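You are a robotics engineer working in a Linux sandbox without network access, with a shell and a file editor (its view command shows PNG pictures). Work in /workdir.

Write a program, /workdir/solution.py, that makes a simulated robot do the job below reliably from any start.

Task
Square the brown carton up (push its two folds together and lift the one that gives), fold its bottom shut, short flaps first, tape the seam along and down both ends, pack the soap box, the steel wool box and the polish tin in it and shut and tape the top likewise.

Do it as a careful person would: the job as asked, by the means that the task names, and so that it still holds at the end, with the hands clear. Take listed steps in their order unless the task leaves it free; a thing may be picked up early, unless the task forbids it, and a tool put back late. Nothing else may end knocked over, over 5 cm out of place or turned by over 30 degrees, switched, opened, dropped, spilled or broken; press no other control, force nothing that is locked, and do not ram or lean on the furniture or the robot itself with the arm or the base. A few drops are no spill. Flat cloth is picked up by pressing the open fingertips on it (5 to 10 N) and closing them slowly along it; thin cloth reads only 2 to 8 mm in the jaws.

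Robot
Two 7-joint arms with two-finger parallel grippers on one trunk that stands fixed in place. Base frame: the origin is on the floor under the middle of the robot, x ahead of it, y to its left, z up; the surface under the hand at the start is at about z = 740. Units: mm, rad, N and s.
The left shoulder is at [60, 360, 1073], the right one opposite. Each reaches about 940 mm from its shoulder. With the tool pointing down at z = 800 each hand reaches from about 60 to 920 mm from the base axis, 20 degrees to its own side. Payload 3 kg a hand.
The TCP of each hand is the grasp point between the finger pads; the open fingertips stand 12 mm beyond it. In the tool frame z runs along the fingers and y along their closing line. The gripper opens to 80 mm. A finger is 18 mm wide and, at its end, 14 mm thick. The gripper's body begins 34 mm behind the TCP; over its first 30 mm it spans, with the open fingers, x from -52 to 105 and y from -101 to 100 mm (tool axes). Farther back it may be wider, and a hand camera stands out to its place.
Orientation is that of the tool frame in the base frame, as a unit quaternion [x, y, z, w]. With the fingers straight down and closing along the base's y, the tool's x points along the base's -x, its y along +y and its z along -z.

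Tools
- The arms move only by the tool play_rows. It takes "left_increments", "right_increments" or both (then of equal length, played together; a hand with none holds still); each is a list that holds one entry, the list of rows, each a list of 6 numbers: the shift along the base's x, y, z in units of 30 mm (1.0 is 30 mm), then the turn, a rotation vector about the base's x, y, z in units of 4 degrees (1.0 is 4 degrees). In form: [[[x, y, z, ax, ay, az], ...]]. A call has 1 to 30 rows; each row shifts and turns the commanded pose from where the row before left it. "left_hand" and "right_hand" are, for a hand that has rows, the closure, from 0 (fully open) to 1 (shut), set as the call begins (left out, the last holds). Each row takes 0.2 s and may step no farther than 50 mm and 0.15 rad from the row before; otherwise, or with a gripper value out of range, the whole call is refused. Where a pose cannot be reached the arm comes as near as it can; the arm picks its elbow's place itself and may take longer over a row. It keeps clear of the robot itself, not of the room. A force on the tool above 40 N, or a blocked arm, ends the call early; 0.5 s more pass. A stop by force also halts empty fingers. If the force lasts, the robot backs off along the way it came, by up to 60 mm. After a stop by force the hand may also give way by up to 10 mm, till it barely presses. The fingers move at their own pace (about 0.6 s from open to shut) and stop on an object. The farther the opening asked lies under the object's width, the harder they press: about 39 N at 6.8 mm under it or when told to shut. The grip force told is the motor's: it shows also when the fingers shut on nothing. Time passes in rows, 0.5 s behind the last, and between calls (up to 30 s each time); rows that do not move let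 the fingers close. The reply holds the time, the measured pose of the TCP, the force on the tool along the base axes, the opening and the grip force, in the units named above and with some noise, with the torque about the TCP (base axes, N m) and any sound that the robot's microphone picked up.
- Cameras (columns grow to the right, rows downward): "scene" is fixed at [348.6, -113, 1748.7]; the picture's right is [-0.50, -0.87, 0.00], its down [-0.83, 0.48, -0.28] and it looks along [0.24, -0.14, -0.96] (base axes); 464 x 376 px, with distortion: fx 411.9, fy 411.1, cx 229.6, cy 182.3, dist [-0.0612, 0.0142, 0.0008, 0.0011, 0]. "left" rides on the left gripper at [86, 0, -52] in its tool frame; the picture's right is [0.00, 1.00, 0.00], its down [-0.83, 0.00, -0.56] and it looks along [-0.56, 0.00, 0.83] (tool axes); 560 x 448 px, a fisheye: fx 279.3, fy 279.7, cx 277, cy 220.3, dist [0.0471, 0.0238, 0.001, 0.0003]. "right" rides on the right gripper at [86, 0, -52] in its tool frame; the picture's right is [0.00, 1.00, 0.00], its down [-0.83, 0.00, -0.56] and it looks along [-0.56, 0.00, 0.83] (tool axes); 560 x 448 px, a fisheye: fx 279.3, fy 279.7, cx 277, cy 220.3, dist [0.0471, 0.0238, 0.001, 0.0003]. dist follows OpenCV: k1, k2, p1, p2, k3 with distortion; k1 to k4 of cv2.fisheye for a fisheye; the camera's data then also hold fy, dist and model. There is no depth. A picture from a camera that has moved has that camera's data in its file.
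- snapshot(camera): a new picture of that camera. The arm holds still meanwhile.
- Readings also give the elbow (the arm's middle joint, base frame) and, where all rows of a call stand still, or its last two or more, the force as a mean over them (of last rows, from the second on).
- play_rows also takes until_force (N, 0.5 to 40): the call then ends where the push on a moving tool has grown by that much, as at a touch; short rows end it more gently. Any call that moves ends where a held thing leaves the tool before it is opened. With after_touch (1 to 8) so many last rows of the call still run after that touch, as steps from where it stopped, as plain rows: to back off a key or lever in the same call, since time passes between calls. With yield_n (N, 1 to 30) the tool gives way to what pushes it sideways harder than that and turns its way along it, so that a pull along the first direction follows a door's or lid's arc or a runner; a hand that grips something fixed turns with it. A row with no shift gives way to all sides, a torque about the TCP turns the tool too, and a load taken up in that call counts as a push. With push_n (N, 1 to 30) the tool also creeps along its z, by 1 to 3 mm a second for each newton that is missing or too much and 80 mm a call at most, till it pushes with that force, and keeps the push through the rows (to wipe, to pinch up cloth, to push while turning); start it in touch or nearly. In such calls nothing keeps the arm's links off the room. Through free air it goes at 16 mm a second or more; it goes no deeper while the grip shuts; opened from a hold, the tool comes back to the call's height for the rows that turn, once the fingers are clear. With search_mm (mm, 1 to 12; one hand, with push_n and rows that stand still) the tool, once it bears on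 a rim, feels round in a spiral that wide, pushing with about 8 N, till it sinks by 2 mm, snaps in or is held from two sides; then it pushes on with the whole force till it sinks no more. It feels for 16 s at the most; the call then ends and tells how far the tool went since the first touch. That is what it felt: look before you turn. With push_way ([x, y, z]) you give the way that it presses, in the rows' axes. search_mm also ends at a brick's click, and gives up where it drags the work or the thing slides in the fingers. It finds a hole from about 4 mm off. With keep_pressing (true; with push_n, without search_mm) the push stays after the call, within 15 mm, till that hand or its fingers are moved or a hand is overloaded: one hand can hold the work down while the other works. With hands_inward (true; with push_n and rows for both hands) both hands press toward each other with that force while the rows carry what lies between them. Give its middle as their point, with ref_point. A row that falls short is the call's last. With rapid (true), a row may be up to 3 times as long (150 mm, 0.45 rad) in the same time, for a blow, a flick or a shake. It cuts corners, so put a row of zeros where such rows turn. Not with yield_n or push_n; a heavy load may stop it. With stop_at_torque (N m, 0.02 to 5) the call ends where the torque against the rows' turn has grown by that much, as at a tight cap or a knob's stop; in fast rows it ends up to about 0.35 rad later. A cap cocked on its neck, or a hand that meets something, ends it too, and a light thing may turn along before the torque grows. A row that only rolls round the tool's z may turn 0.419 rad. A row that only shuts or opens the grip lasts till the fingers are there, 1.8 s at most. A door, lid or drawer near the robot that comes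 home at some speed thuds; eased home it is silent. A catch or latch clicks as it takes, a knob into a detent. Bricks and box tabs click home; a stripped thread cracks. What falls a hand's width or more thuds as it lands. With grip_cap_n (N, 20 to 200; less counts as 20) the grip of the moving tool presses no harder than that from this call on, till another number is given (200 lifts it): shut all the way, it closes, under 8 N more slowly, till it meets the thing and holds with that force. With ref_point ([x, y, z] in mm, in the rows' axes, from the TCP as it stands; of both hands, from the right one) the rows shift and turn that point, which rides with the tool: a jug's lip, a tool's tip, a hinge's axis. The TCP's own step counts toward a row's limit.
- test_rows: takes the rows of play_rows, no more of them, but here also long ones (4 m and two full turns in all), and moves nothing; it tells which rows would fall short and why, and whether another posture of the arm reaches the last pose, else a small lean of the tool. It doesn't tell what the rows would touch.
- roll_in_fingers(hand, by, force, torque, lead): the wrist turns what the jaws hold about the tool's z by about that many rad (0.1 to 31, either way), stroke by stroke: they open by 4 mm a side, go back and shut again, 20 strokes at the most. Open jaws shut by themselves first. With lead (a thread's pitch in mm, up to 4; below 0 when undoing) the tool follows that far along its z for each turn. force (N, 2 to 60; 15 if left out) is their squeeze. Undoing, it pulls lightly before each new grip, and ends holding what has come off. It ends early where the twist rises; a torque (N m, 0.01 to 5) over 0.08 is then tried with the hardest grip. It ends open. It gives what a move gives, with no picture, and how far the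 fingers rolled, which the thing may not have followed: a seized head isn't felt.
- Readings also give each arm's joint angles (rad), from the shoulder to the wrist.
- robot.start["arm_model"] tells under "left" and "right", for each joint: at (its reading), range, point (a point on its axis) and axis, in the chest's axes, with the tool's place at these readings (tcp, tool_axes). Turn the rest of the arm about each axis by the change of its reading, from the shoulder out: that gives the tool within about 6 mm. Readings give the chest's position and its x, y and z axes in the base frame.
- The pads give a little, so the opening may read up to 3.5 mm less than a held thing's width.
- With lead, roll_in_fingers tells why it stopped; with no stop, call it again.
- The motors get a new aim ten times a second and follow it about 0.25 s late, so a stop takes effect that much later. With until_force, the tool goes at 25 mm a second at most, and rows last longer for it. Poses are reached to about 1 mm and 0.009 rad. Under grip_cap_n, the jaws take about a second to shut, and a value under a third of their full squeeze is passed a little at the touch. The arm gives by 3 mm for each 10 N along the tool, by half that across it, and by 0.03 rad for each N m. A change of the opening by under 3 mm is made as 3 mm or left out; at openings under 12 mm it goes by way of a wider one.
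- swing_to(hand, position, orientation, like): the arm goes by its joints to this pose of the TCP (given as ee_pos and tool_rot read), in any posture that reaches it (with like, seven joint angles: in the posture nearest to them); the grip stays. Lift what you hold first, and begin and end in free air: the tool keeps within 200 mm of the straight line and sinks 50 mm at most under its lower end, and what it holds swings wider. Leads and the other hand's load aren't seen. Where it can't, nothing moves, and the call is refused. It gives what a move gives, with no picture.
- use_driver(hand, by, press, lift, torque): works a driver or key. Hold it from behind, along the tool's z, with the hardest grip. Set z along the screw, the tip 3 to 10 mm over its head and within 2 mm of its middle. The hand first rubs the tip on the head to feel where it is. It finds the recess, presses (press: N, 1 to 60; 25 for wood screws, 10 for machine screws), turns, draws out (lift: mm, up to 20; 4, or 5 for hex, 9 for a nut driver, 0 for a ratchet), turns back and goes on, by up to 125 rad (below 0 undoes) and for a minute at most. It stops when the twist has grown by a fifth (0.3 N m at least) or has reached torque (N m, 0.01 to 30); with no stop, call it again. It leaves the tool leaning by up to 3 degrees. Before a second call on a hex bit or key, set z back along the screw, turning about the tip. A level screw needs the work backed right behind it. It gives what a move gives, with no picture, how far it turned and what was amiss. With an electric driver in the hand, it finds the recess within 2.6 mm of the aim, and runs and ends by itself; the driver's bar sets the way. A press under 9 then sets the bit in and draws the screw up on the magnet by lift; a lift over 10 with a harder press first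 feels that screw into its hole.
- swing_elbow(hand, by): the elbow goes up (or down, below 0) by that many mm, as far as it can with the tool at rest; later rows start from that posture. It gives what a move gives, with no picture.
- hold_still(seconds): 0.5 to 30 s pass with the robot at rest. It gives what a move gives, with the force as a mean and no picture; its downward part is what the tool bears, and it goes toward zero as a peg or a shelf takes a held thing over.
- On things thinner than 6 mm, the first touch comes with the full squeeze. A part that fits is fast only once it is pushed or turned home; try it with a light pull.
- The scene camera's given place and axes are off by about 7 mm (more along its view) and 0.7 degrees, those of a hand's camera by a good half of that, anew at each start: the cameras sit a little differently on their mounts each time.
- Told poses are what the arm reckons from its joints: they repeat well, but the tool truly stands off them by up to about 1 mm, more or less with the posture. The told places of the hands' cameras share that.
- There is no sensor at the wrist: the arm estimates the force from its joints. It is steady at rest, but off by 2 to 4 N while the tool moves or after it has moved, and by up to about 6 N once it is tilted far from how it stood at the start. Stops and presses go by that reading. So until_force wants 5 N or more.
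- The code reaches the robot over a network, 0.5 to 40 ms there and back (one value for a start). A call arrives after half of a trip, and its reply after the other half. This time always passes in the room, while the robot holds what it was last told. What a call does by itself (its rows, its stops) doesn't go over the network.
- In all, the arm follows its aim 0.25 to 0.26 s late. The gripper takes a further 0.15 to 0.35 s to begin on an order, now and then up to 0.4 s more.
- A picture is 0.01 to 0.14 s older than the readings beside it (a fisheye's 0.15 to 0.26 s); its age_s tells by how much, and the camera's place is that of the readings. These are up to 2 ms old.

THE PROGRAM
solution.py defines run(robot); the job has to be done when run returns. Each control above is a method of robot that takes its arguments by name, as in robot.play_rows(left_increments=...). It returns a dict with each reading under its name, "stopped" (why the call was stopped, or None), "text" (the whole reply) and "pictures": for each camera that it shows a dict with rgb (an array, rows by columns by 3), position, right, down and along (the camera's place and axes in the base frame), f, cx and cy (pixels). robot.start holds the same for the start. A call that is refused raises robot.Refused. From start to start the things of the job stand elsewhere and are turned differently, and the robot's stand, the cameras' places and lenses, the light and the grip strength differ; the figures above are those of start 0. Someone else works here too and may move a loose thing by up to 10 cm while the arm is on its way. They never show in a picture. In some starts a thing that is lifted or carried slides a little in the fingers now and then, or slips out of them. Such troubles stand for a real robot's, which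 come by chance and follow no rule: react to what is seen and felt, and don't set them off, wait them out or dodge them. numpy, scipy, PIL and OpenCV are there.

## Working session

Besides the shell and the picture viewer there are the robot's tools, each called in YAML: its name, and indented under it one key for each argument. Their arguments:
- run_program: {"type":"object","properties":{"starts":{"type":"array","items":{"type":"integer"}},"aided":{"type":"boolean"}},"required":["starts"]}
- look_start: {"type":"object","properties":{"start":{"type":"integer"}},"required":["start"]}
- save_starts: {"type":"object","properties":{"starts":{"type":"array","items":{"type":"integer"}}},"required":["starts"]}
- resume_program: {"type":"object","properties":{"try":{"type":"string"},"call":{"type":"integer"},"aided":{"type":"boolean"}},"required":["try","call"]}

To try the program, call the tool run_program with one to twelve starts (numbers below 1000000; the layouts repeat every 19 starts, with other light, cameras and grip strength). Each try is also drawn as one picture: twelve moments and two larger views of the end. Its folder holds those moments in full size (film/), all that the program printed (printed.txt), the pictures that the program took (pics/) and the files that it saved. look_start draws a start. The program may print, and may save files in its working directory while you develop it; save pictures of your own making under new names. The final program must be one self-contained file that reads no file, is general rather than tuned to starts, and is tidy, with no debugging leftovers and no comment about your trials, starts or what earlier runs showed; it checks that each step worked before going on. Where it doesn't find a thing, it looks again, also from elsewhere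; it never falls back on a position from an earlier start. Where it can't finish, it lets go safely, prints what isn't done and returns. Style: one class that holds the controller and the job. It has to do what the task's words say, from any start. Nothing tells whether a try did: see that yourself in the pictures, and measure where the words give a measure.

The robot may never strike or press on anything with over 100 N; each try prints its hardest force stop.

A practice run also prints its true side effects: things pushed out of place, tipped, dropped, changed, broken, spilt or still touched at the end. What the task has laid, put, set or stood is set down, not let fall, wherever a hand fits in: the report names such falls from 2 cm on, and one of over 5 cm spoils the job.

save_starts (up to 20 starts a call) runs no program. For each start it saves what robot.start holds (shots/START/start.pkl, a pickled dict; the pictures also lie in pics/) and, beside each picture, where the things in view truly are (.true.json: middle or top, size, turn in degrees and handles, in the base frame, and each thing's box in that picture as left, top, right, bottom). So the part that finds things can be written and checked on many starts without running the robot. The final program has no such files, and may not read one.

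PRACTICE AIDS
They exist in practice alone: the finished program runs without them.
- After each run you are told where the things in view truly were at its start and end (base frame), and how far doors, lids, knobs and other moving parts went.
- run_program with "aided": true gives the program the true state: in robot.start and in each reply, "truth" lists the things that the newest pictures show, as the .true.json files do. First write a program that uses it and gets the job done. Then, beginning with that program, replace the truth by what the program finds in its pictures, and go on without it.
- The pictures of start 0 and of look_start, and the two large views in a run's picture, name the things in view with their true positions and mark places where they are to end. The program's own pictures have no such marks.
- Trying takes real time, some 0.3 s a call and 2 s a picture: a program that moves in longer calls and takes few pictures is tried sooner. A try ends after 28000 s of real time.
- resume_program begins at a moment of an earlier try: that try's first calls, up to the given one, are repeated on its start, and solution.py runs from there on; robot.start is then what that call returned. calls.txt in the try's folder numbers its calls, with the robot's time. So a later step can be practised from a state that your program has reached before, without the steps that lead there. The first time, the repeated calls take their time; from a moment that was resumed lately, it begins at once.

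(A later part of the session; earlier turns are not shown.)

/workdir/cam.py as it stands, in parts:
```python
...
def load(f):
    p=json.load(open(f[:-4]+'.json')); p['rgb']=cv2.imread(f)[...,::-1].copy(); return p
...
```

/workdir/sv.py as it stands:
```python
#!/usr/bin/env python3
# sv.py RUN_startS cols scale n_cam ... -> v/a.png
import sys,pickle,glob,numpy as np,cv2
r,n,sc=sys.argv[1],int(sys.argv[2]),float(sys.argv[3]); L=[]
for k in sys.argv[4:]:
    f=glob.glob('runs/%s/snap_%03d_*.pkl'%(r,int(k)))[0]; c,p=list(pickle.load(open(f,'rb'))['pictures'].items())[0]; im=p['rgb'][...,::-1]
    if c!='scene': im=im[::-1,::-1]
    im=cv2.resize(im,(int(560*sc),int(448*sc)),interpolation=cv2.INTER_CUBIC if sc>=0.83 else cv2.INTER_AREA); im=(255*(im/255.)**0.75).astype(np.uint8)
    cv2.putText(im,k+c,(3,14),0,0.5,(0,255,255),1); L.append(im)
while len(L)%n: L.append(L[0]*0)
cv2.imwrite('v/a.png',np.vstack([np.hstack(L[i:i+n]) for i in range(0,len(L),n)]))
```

```bash
cd /workdir; sed -n "352,382p" runs/044_start10/log.txt | cut -c1-170; cat > t.py <<'E'
import pickle,numpy as np
np.set_printoptions(precision=1,suppress=True,linewidth=200)
from scipy.spatial.transform import Rotation as R
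rec=pickle.load(open('runs/044_start10/rec.pkl','rb'))
for i,(n,tag,name,k,o) in enumerate(rec):
    if 'left the tool' in (o.get('stopped') or '') and 'right' in o['stopped']:
        for n,tag,name,k,o in rec[i-6:i+5]:
            g=[t for t in o.get('truth') or [] if t['name']=='red tape gun']
            print(n,name,o.get('t'),o.get('right_ee_pos'),o.get('right_tool_rot'),len(k['right_increments'][0]) if 'right_increments' in k else '',g)
E
python3 t.py; cat sl.py
```

```text
seal @353 L F[1,1,0] w80 R F[-5,5,12] w80 | [480,81,792] y16 t90 B90,90,89,89 T90,50,90,90 W89
seal @354 L F[1,0,6] w80 R F[-5,3,12] w80 | [480,81,792] y16 t90 B90,90,89,89 T90,81,90,90 W89
seal @355 L F[0,0,17] w79 R F[-4,4,12] w80 | [480,81,792] y16 t90 B90,90,89,89 T90,90,90,90 W89
seal @356 L F[0,1,18] w79 R F[-1,0,0] w80 | [480,81,792] y16 t90 B90,90,89,89 T90,90,90,90 W89
seal @357 L F[0,0,18] w80 R F[0,-1,1] w80 | [480,81,792] y16 t90 B90,90,89,89 T90,90,90,90 W89
   found tape roll [ 610.3 -520.2] 15 err [0.7 2.6] 0.0
   found gun handle [ 494.  -570.7] 12 err [3.1 1.8] -0.1
seal @360 L F[0,0,18] w80 R F[-1,0,0] w46 | [480,81,792] y16 t90 B90,90,89,89 T90,90,90,90 W89
seal @361 L F[0,0,18] w80 R F[-1,0,0] w46 | [480,81,792] y16 t90 B90,90,89,89 T90,90,90,90 W89
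seal @362 L F[0,0,18] w80 R F[-4,0,2] w22 | [480,81,792] y16 t90 B90,90,89,89 T90,90,90,90 W89
   handle 40267 changed 0.108 end row 359
seal @364 L F[0,0,18] w80 R F[-1,0,-5] w22 | [480,81,792] y16 t90 B90,90,89,89 T90,90,90,90 W89
seal @365 L F[0,1,18] w80 R F[0,-1,-2] w22 | [480,81,792] y16 t90 B90,90,89,89 T90,90,90,90 W89
seal @366 L F[1,1,7] w80 R F[-1,-1,0] w0 | [480,81,792] y16 t90 B90,90,89,89 T88,88,89,89 W89
   note: stopped in row 5 (right hand): the held thing left the tool; the commanded pose is now the measured one
TROUBLE stopped in row 5 (right hand): the held thing left the tool; the commanded pose is now the measured one
seal @368 L F[2,1,7] w80 R F[-1,0,0] w20 | [480,81,792] y16 t90 B90,?,89,89 T88,88,89,89 W89
seal @369 L F[2,1,7] w80 R F[-2,0,0] w20 | [480,81,792] y16 t90 B90,?,89,89 T88,88,89,89 W89
seal @370 L F[2,1,6] w80 R F[-2,0,0] w20 | [480,81,792] y16 t90 B90,?,89,89 T88,88,89,89 W89
seal @371 L F[1,2,8] w80 R F[0,-1,-1] w80 | [480,81,792] y16 t90 B90,?,89,89 T88,88,89,89 W89
seal @372 L F[1,1,7] w80 R F[0,-1,-1] w80 | [480,81,792] y16 t90 B90,?,89,89 T88,88,89,89 W89
seal @373 L F[2,0,8] w80 R F[0,0,0] w80 | [480,81,792] y16 t90 B90,?,89,89 T88,88,89,89 W89
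seal @375 L F[1,0,8] w80 R F[-1,-1,-1] w80 | [480,81,792] y16 t90 B90,?,89,89 T88,88,89,89 W89
seal @378 L F[1,0,8] w80 R F[-1,0,-1] w80 | [480,81,792] y16 t90 B90,?,89,89 T88,88,89,89 W89
seal @381 L F[1,0,8] w80 R F[-1,0,1] w80 | [480,81,792] y16 t90 B90,?,89,89 T88,88,89,89 W89
seal @384 L F[2,0,8] w80 R F[-1,0,0] w80 | [480,81,792] y16 t90 B90,?,89,89 T88,88,89,89 W89
TROUBLE the tape roll is nowhere to be seen
seal @388 L F[1,0,9] w80 R F[-1,0,0] w80 | [480,81,792] y16 t90 B90,?,89,89 T88,88,89,89 W89
seal @389 L F[2,0,9] w80 R F[-1,-1,0] w80 | [480,81,792] y16 t90 B90,?,89,89 T88,88,89,89 W89
seal @390 L F[2,0,9] w80 R F[-1,-1,0] w80 | [480,81,792] y16 t90 B90,?,89,89 T88,88,89,89 W89
seal @391 L F[1,-1,8] w80 R F[0,-1,-1] w80 | [480,81,792] y16 t90 B90,?,89,89 T88,88,89,89 W89
360 play_rows 691.5 [544.9, -560.3, 834.7] [-0.108, 0.994, 0.002, -0.001] 5 [{'name': 'red tape gun', 'centre': [574.0, -538.0, 769.0], 'size': [307.0, 125.0, 58.0], 'yaw': 12.0, 'tilt': 0, 'foot_top_z': [740.0, 798.0], 'handles': [[486.0, -573.0, 769.0]]}]
361 play_rows 695.1 [545.1, -559.8, 770.2] [-0.112, 0.994, 0.002, -0.001] 15 [{'name': 'red tape gun', 'centre': [574.0, -538.0, 769.0], 'size': [307.0, 125.0, 58.0], 'yaw': 12.0, 'tilt': 0, 'foot_top_z': [740.0, 798.0], 'handles': [[486.0, -573.0, 769.0]]}]
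362 play_rows 697.0 [544.5, -559.6, 770.3] [-0.112, 0.994, 0.001, -0.001] 5 [{'name': 'red tape gun', 'centre': [573.0, -536.0, 769.0], 'size': [307.0, 125.0, 58.0], 'yaw': 12.0, 'tilt': 0, 'foot_top_z': [740.0, 798.0], 'handles': [[486.0, -573.0, 769.0]]}]
363 snapshot None None None  [{'name': 'red tape gun', 'centre': [573.0, -536.0, 769.0], 'size': [307.0, 125.0, 58.0], 'yaw': 12.0, 'tilt': 0, 'foot_top_z': [740.0, 798.0], 'handles': [[486.0, -573.0, 769.0]]}]
364 play_rows 702.3 [583.5, -551.4, 909.4] [-0.105, 0.96, -0.027, -0.257] 24 [{'name': 'red tape gun', 'centre': [608.0, -529.0, 891.0], 'size': [307.0, 125.0, 58.0], 'yaw': 12.0, 'tilt': 29, 'foot_top_z': [790.0, 992.0], 'handles': [[532.0, -563.0, 937.0]]}]
365 play_rows 705.0 [493.1, -521.5, 1080.2] [-0.105, 0.961, -0.028, -0.256] 11 [{'name': 'red tape gun', 'centre': [518.0, -499.0, 1062.0], 'size': [307.0, 125.0, 58.0], 'yaw': 12.0, 'tilt': 29, 'foot_top_z': [962.0, 1163.0], 'handles': [[442.0, -533.0, 1108.0]]}]
366 play_rows 706.9 [510.6, -417.6, 1083.4] [-0.015, 0.942, 0.08, -0.324] 24 []
367 snapshot None None None  [{'name': 'red tape gun', 'centre': [310.0, -268.0, 766.0], 'size': [307.0, 125.0, 58.0], 'yaw': 24.0, 'tilt': 173, 'foot_top_z': [717.0, 815.0], 'handles': [[218.0, -290.0, 755.0]]}]
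368 play_rows 708.8 [510.5, -417.6, 1083.4] [-0.015, 0.942, 0.08, -0.324] 5 [{'name': 'red tape gun', 'centre': [310.0, -268.0, 766.0], 'size': [307.0, 125.0, 58.0], 'yaw': 24.0, 'tilt': 173, 'foot_top_z': [717.0, 815.0], 'handles': [[218.0, -290.0, 755.0]]}]
369 play_rows 710.3 [516.7, -419.2, 1116.6] [-0.014, 0.942, 0.081, -0.324] 5 [{'name': 'red tape gun', 'centre': [310.0, -269.0, 766.0], 'size': [307.0, 125.0, 58.0], 'yaw': 24.0, 'tilt': 173, 'foot_top_z': [718.0, 814.0], 'handles': [[218.0, -291.0, 755.0]]}]
370 play_rows 711.2 [516.7, -419.1, 1116.5] [-0.015, 0.942, 0.08, -0.325] 2 [{'name': 'red tape gun', 'centre': [310.0, -269.0, 766.0], 'size': [307.0, 125.0, 58.0], 'yaw': 24.0, 'tilt': 173, 'foot_top_z': [718.0, 814.0], 'handles': [[218.0, -291.0, 755.0]]}]
import pickle,glob,numpy as np,sys
from scipy.spatial.transform import Rotation as Rot
np.set_printoptions(precision=0,suppress=True,linewidth=200)
N=0
for f in sorted(glob.glob('runs/%s*/rec.pkl'%(sys.argv[1] if len(sys.argv)>1 else '0[2-9]'))):
    rec=pickle.load(open(f,'rb')); H={}; out=[]
    for n,tag,name,k,o in rec:
        if 'left_ee_pos' not in o: continue
        for t in o.get('truth') or []:
            if t['name'] in('soap box','steel wool box','polish tin','red tape gun'):
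                h='right' if 'gun' in t['name'] else 'left'
                R=Rot.from_quat(o[h+'_tool_rot']).as_matrix(); r=R.T@(np.array(t['centre'])-o[h+'_ee_pos'])
                if o[h+'_gripper_force']>10 and o[h+'_width']>15 and np.linalg.norm(r)<55:
                    if t['name'] not in H: H[t['name']]=(r,o['t']); N+=1
                    d=r-H[t['name']][0]
                    if np.linalg.norm(d)>3.5: out.append('%s@%d +%.1fs %s tilt%s'%(t['name'][:5],n,o['t']-H[t['name']][1],d,t['tilt'])); H[t['name']]=(r,H[t['name']][1])
                elif t['name'] in H:
                    if 'left the tool' in str(o['stopped']): out.append('LOST %s@%d +%.1fs w%.0f tilt%s'%(t['name'][:5],n,o['t']-H[t['name']][1],o[h+'_width'],t['tilt']))
                    del H[t['name']]
    if out: print(f[5:-8],out)
print(N,'holds')
```

```bash
cd /workdir; cat > t.py <<'E'
import pickle,glob,numpy as np
np.set_printoptions(precision=0,suppress=True,linewidth=200)
for f in sorted(glob.glob('runs/0[2-9]*/rec.pkl')):
    rec=pickle.load(open(f,'rb')); s=''; H={}
    for n,tag,name,k,o in rec:
        if 'left_ee_pos' not in o: continue
        for h in('left','right'):
            hold=o[h+'_gripper_force']>10 and o[h+'_width']>15 and k.get(h+'_hand')==1.0
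            if hold and h not in H and o[h+'_ee_pos'][2]<800: H[h]=(o['t'],np.array(o[h+'_ee_pos'])); s+='g' if h=='left' else 'G'
            elif h in H and 'left the tool' in str(o['stopped']) and h in o['stopped']:
                s+='[LOST +%.1f %s]'%(o['t']-H[h][0],o[h+'_ee_pos']-H[h][1]); del H[h]
            elif h in H and o[h+'_gripper_force']<5: del H[h]
    if s: print(f[5:-8],s)
E
python3 t.py
```

```text
020_start11 gg
020_start18 ggg
020_start7 ggg[LOST +1.3 [ 1.  0. 67.]]
020_start9 ggg
021_start9 ggg
024_start9 gggGggg
025_start9 G
029_start9 ggg
030_start9 G
031_start0 gggGgggG
031_start11 gggGgggG
031_start18 gggGggg
031_start7 gggG
032_start11 ggg
032_start18 ggg
032_start3 ggg
032_start7 ggg
033_start11 ggg
033_start18 ggg
033_start3 ggg
033_start7 ggg
034_start11 ggg
034_start18 ggg
034_start3 ggg
034_start7 ggg
035_start11 ggg
035_start18 ggg
035_start3 g[LOST +1.3 [-1.  0. 77.]]g
035_start7 g[LOST +5.2 [-285.  278.   56.]]ggg
036_start18 GG
037_start22 gggGG
037_start26 gggGgg
037_start30 gggGgg
037_start37 gggGG
038_start26 gggGgg
038_start3 gggGg[LOST +3.6 [  28. -152.  221.]]g[LOST +2.9 [  2. -11. 229.]]
038_start30 g[LOST +1.4 [ 0.  0. 80.]]gggGgg
038_start37 gggGG
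042_start1 g[LOST +3.3 [-98. 196.  81.]]
042_start30 gggGGgggG
042_start37 gggG
042_start5 ggg[LOST +2.6 [ 14. 148.  81.]]g
043_start1 ggg
044_start1 g[LOST +3.4 [ 61. 187.  52.]]gg[LOST +1.2 [ 0.  0. 76.]]ggGggg[LOST +4.4 [ -52. -352.  215.]]ggG
044_start10 gggGgg[LOST +1.5 [ 0. -0. 80.]]ggG[LOST +9.9 [-34. 142. 313.]]
044_start37 gggGgggG
044_start5 gggG[LOST +2.7 [13.  2. 44.]]GgggG
```

```bash
cd /workdir; ls runs/044_start10/ | grep -E "snap_3[6-8]" | tr '\n' ' '; ./sv.py 044_start10 2 1.0 367 376 382 358; cat m2.py
```

```text
snap_363_right.pkl snap_367_scene.pkl snap_374_right.pkl snap_376_right.pkl snap_377_scene.pkl snap_379_right.pkl snap_380_scene.pkl snap_382_right.pkl snap_383_scene.pkl snap_385_right.pkl snap_386_scene.pkl snap_387_scene.pkl import m1,sys
from multiprocessing import Pool
import io,contextlib
def f(a):
    b=io.StringIO()
    with contextlib.redirect_stdout(b): m1.go(a[0],a[1:],only=True)
    return b.getvalue()
if __name__=='__main__':
    with Pool(2) as p:
        for o in p.map(f,eval(sys.argv[1])): print(o,end='')
```

View /workdir/v/a.png

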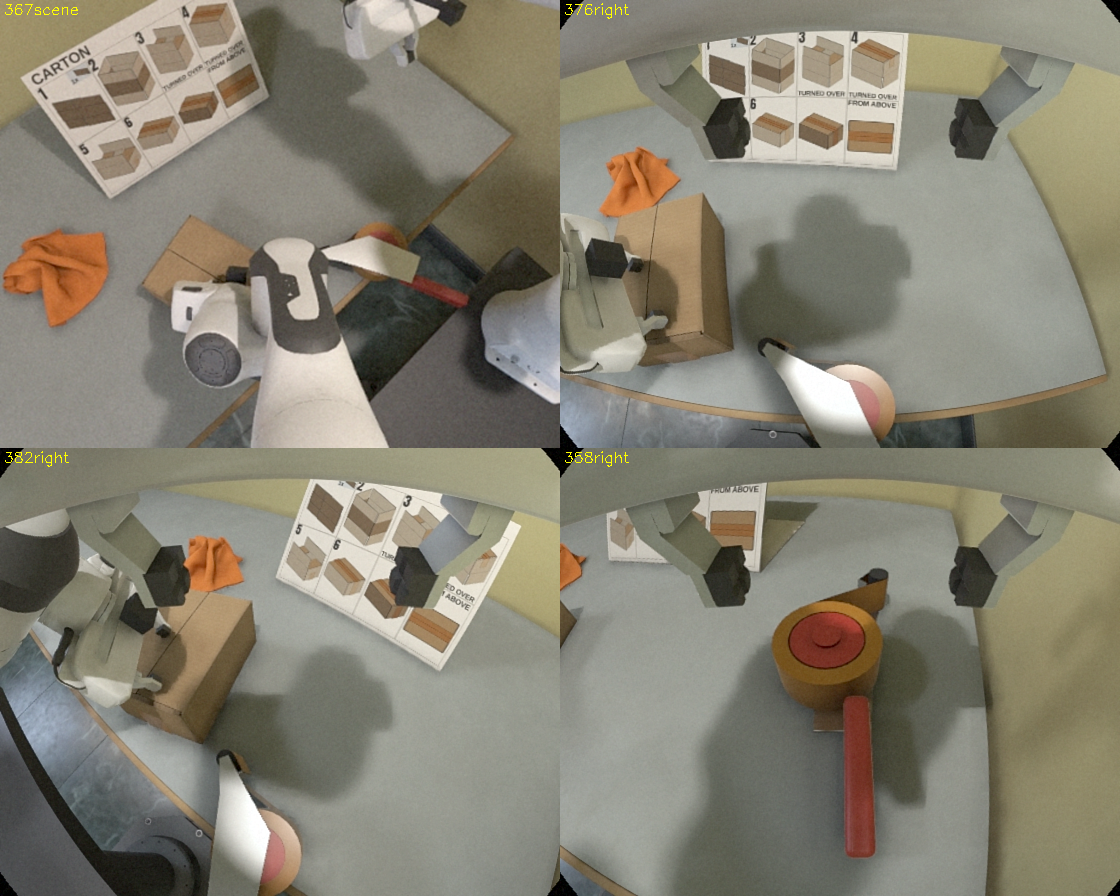

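```bash
cd /workdir; python3 sl.py | cut -c1-330; grep -h "   handle" runs/04[24]*/log.txt | awk '{print $2,$4,$7}' | paste - - | head -20; cat m1.py | head -70
```

```text
020_start7 ['LOST polis@21 +1.3s w0 tilt0']
024_start9 ['red t@108 +37.0s [ 9.  7. -0.] tilt92', 'red t@109 +38.5s [ -9. -11.   2.] tilt91', 'red t@118 +54.1s [ 0.  4. -0.] tilt2']
025_start9 ['red t@112 +43.0s [ 8.  7. -2.] tilt90', 'red t@114 +46.0s [ -9. -11.   1.] tilt89']
027_start9 ['red t@129 +19.4s [ 4.  2. -1.] tilt90']
029_start9 ['red t@116 +40.4s [-1. -5. -0.] tilt89', 'red t@121 +50.9s [ 0.  5. -0.] tilt1']
031_start0 ['red t@261 +25.8s [0. 5. 0.] tilt90', 'red t@265 +39.0s [-2. -4.  0.] tilt90']
031_start11 ['red t@262 +27.9s [ 0.  5. -0.] tilt90']
031_start7 ['soap @10 +5.4s [0. 1. 7.] tilt0']
034_start7 ['soap @18 +5.2s [0. 1. 4.] tilt1']
035_start3 ['LOST soap @15 +1.3s w0 tilt0']
035_start7 ['LOST soap @18 +5.2s w0 tilt0']
037_start37 ['red t@139 +4.0s [ 3.  1. 13.] tilt19', 'red t@148 +23.1s [ -4.   0. -11.] tilt0', 'red t@162 +4.2s [ 2.  0. 13.] tilt19', 'red t@171 +23.9s [ -3.   0. -12.] tilt0']
038_start3 ['polis@40 +3.7s [-0. -0.  4.] tilt0', 'LOST soap @220 +3.6s w0 tilt0', 'LOST soap @240 +2.9s w0 tilt0']
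038_start30 ['LOST soap @15 +1.4s w40 tilt0']
039_start37 ['red t@173 +8.1s [-2. -4.  0.] tilt90']
040_start37 ['red t@258 +132.1s [-3. -3. -0.] tilt90']
041_start37 ['red t@191 +45.8s [-1.  3.  1.] tilt90', 'red t@195 +51.3s [-2. -3. -0.] tilt90']
042_start1 ['LOST soap @16 +3.3s w32 tilt28']
042_start5 ['LOST polis@40 +2.6s w0 tilt6']
044_start1 ['LOST polis@16 +3.4s w0 tilt0', 'LOST soap @48 +1.2s w23 tilt0', 'LOST polis@350 +4.4s w31 tilt0']
044_start10 ['LOST steel@255 +1.5s w42 tilt0']
044_start5 ['LOST red t@139 +2.7s w0 tilt0']
215 holds
42222 0.000 364	45162 0.102 389
42067 0.104 363	44925 0.096 390
43776 0.103 371	46288 0.082 392
47044 0.000 378	47367 0.077 375
44182 0.000 371	45659 0.079 394
44124 0.079 370	45567 0.076 395
40740 0.000 360	42318 0.103 380
40267 0.108 359	46593 0.000 376
48773 0.125 398	45075 0.164 373
47715 0.152 400	49429 0.000 369
50405 0.030 372	50484 0.067 388
49391 0.044 373	50086 0.056 400
import sys,numpy as np,mock,lay
src=''.join(open(f'dev/{f}.py').read() for f in open('parts').read().split()); exec(src)
FOOT=dict(enumerate([750,860,880,690,850,695,810,870,870,790,800,895,840,820,800,850,880,825,665]))
class M(Packer):
    def survey(s):
        T=s.T; f=lambda n:(np.array([*T[n]['centre'][:2],740.]),T[n]['yaw'])
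        s.stand_by(350, aside=170, inward=0, ahead=-60); s.move({'left': s.lookout('left', 350, 380, 0, -40), 'right': s.lookout('right', 350, 310, 0, -40)})
        s.places={n:f(n) for n in GOODS}; G,y=f('red tape gun'); roll=G+turn(Z,y)@[38,7.5,0]; c,cy=f('brown carton')
        s.places.update({'tape roll':(roll,0),'gun handle':(roll+turn(Z,y)@(GUN_HANDLE*[1,1,0]),y),'flat carton':(c+75*heading(cy),cy)})
        e=G[0]-241; s.spot=np.maximum(HANDY_SPOT,(e+110)*X); s.flat_spot=np.maximum(s.spot-75*Y,[e+154.5,roll[1]+375,0]); y=s.flat_spot[1]+416
        s.aside={n:np.array([max(G[0]-190,436)+110*(k%2),y+120*(k//2)+60*(k%2),740.]) for k,n in enumerate(GOODS)}
    def width(s,h): return 22 if h=='right' else 52
    def find(s,n,h): pass
    def look(s,*a): return []
    def fit(s,p,m,g,sp): return g
    def locate(s,**k):
        s.carton=s.carton._replace(**k)
        if s.carton.stance!='lying': s.carton=s.carton._replace(centre=s.spot+s.off)
    def handle_in_fingers(s): return np.ones(3,bool)
    def look_inside(s,n):
        s.move({**s.inside(225), 'right': s.lookout('right', 300, 330)}, step=30); s.k=getattr(s,'k',0)+1
        return None if s.k%2 else {'soap':-77,'stee':77,'poli':0}[n[:4]]
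    def inspect_tape(s):
        s.look=lambda *a:[0]; s.tape_contrast=lambda *a:1; Packer.inspect_tape(s)
    def feel(s,a,u,sl,push): s.roll((a+push[0],u+push[1],sl)); return a,u
def go(i,off=(0,0),only=False,last=99,quiet=False):
    r=mock.Mock(i); m=M(r); m.T=lay.layout(i); m.off=np.r_[off,0]; G=np.array(m.T['red tape gun']['centre'],float)
    r.obst={'gun':(G,turn(Z,10),np.array([153,63,29])),'leaf':(np.array([FOOT[i]+67,G[1]+370,873]),turn(Y,27),np.array([2,260,149])),'cloth':(np.array([G[0]+189,G[1]+766,775]),np.eye(3),np.array([90,100,36])),'wall':(np.array([500,G[1]-275,1000]),np.eye(3),np.array([1000,100,1000]))}
    for k,(_,f,*a) in enumerate(m.steps()):
        if k>last: break
        r.tag='%d %s'%(k,f.__name__[:12]); f(*a)
    if not quiet: print('==',i,m.spot,off,'t',int(r.t),'calls',r.calls); r.report(only)
    return r
```

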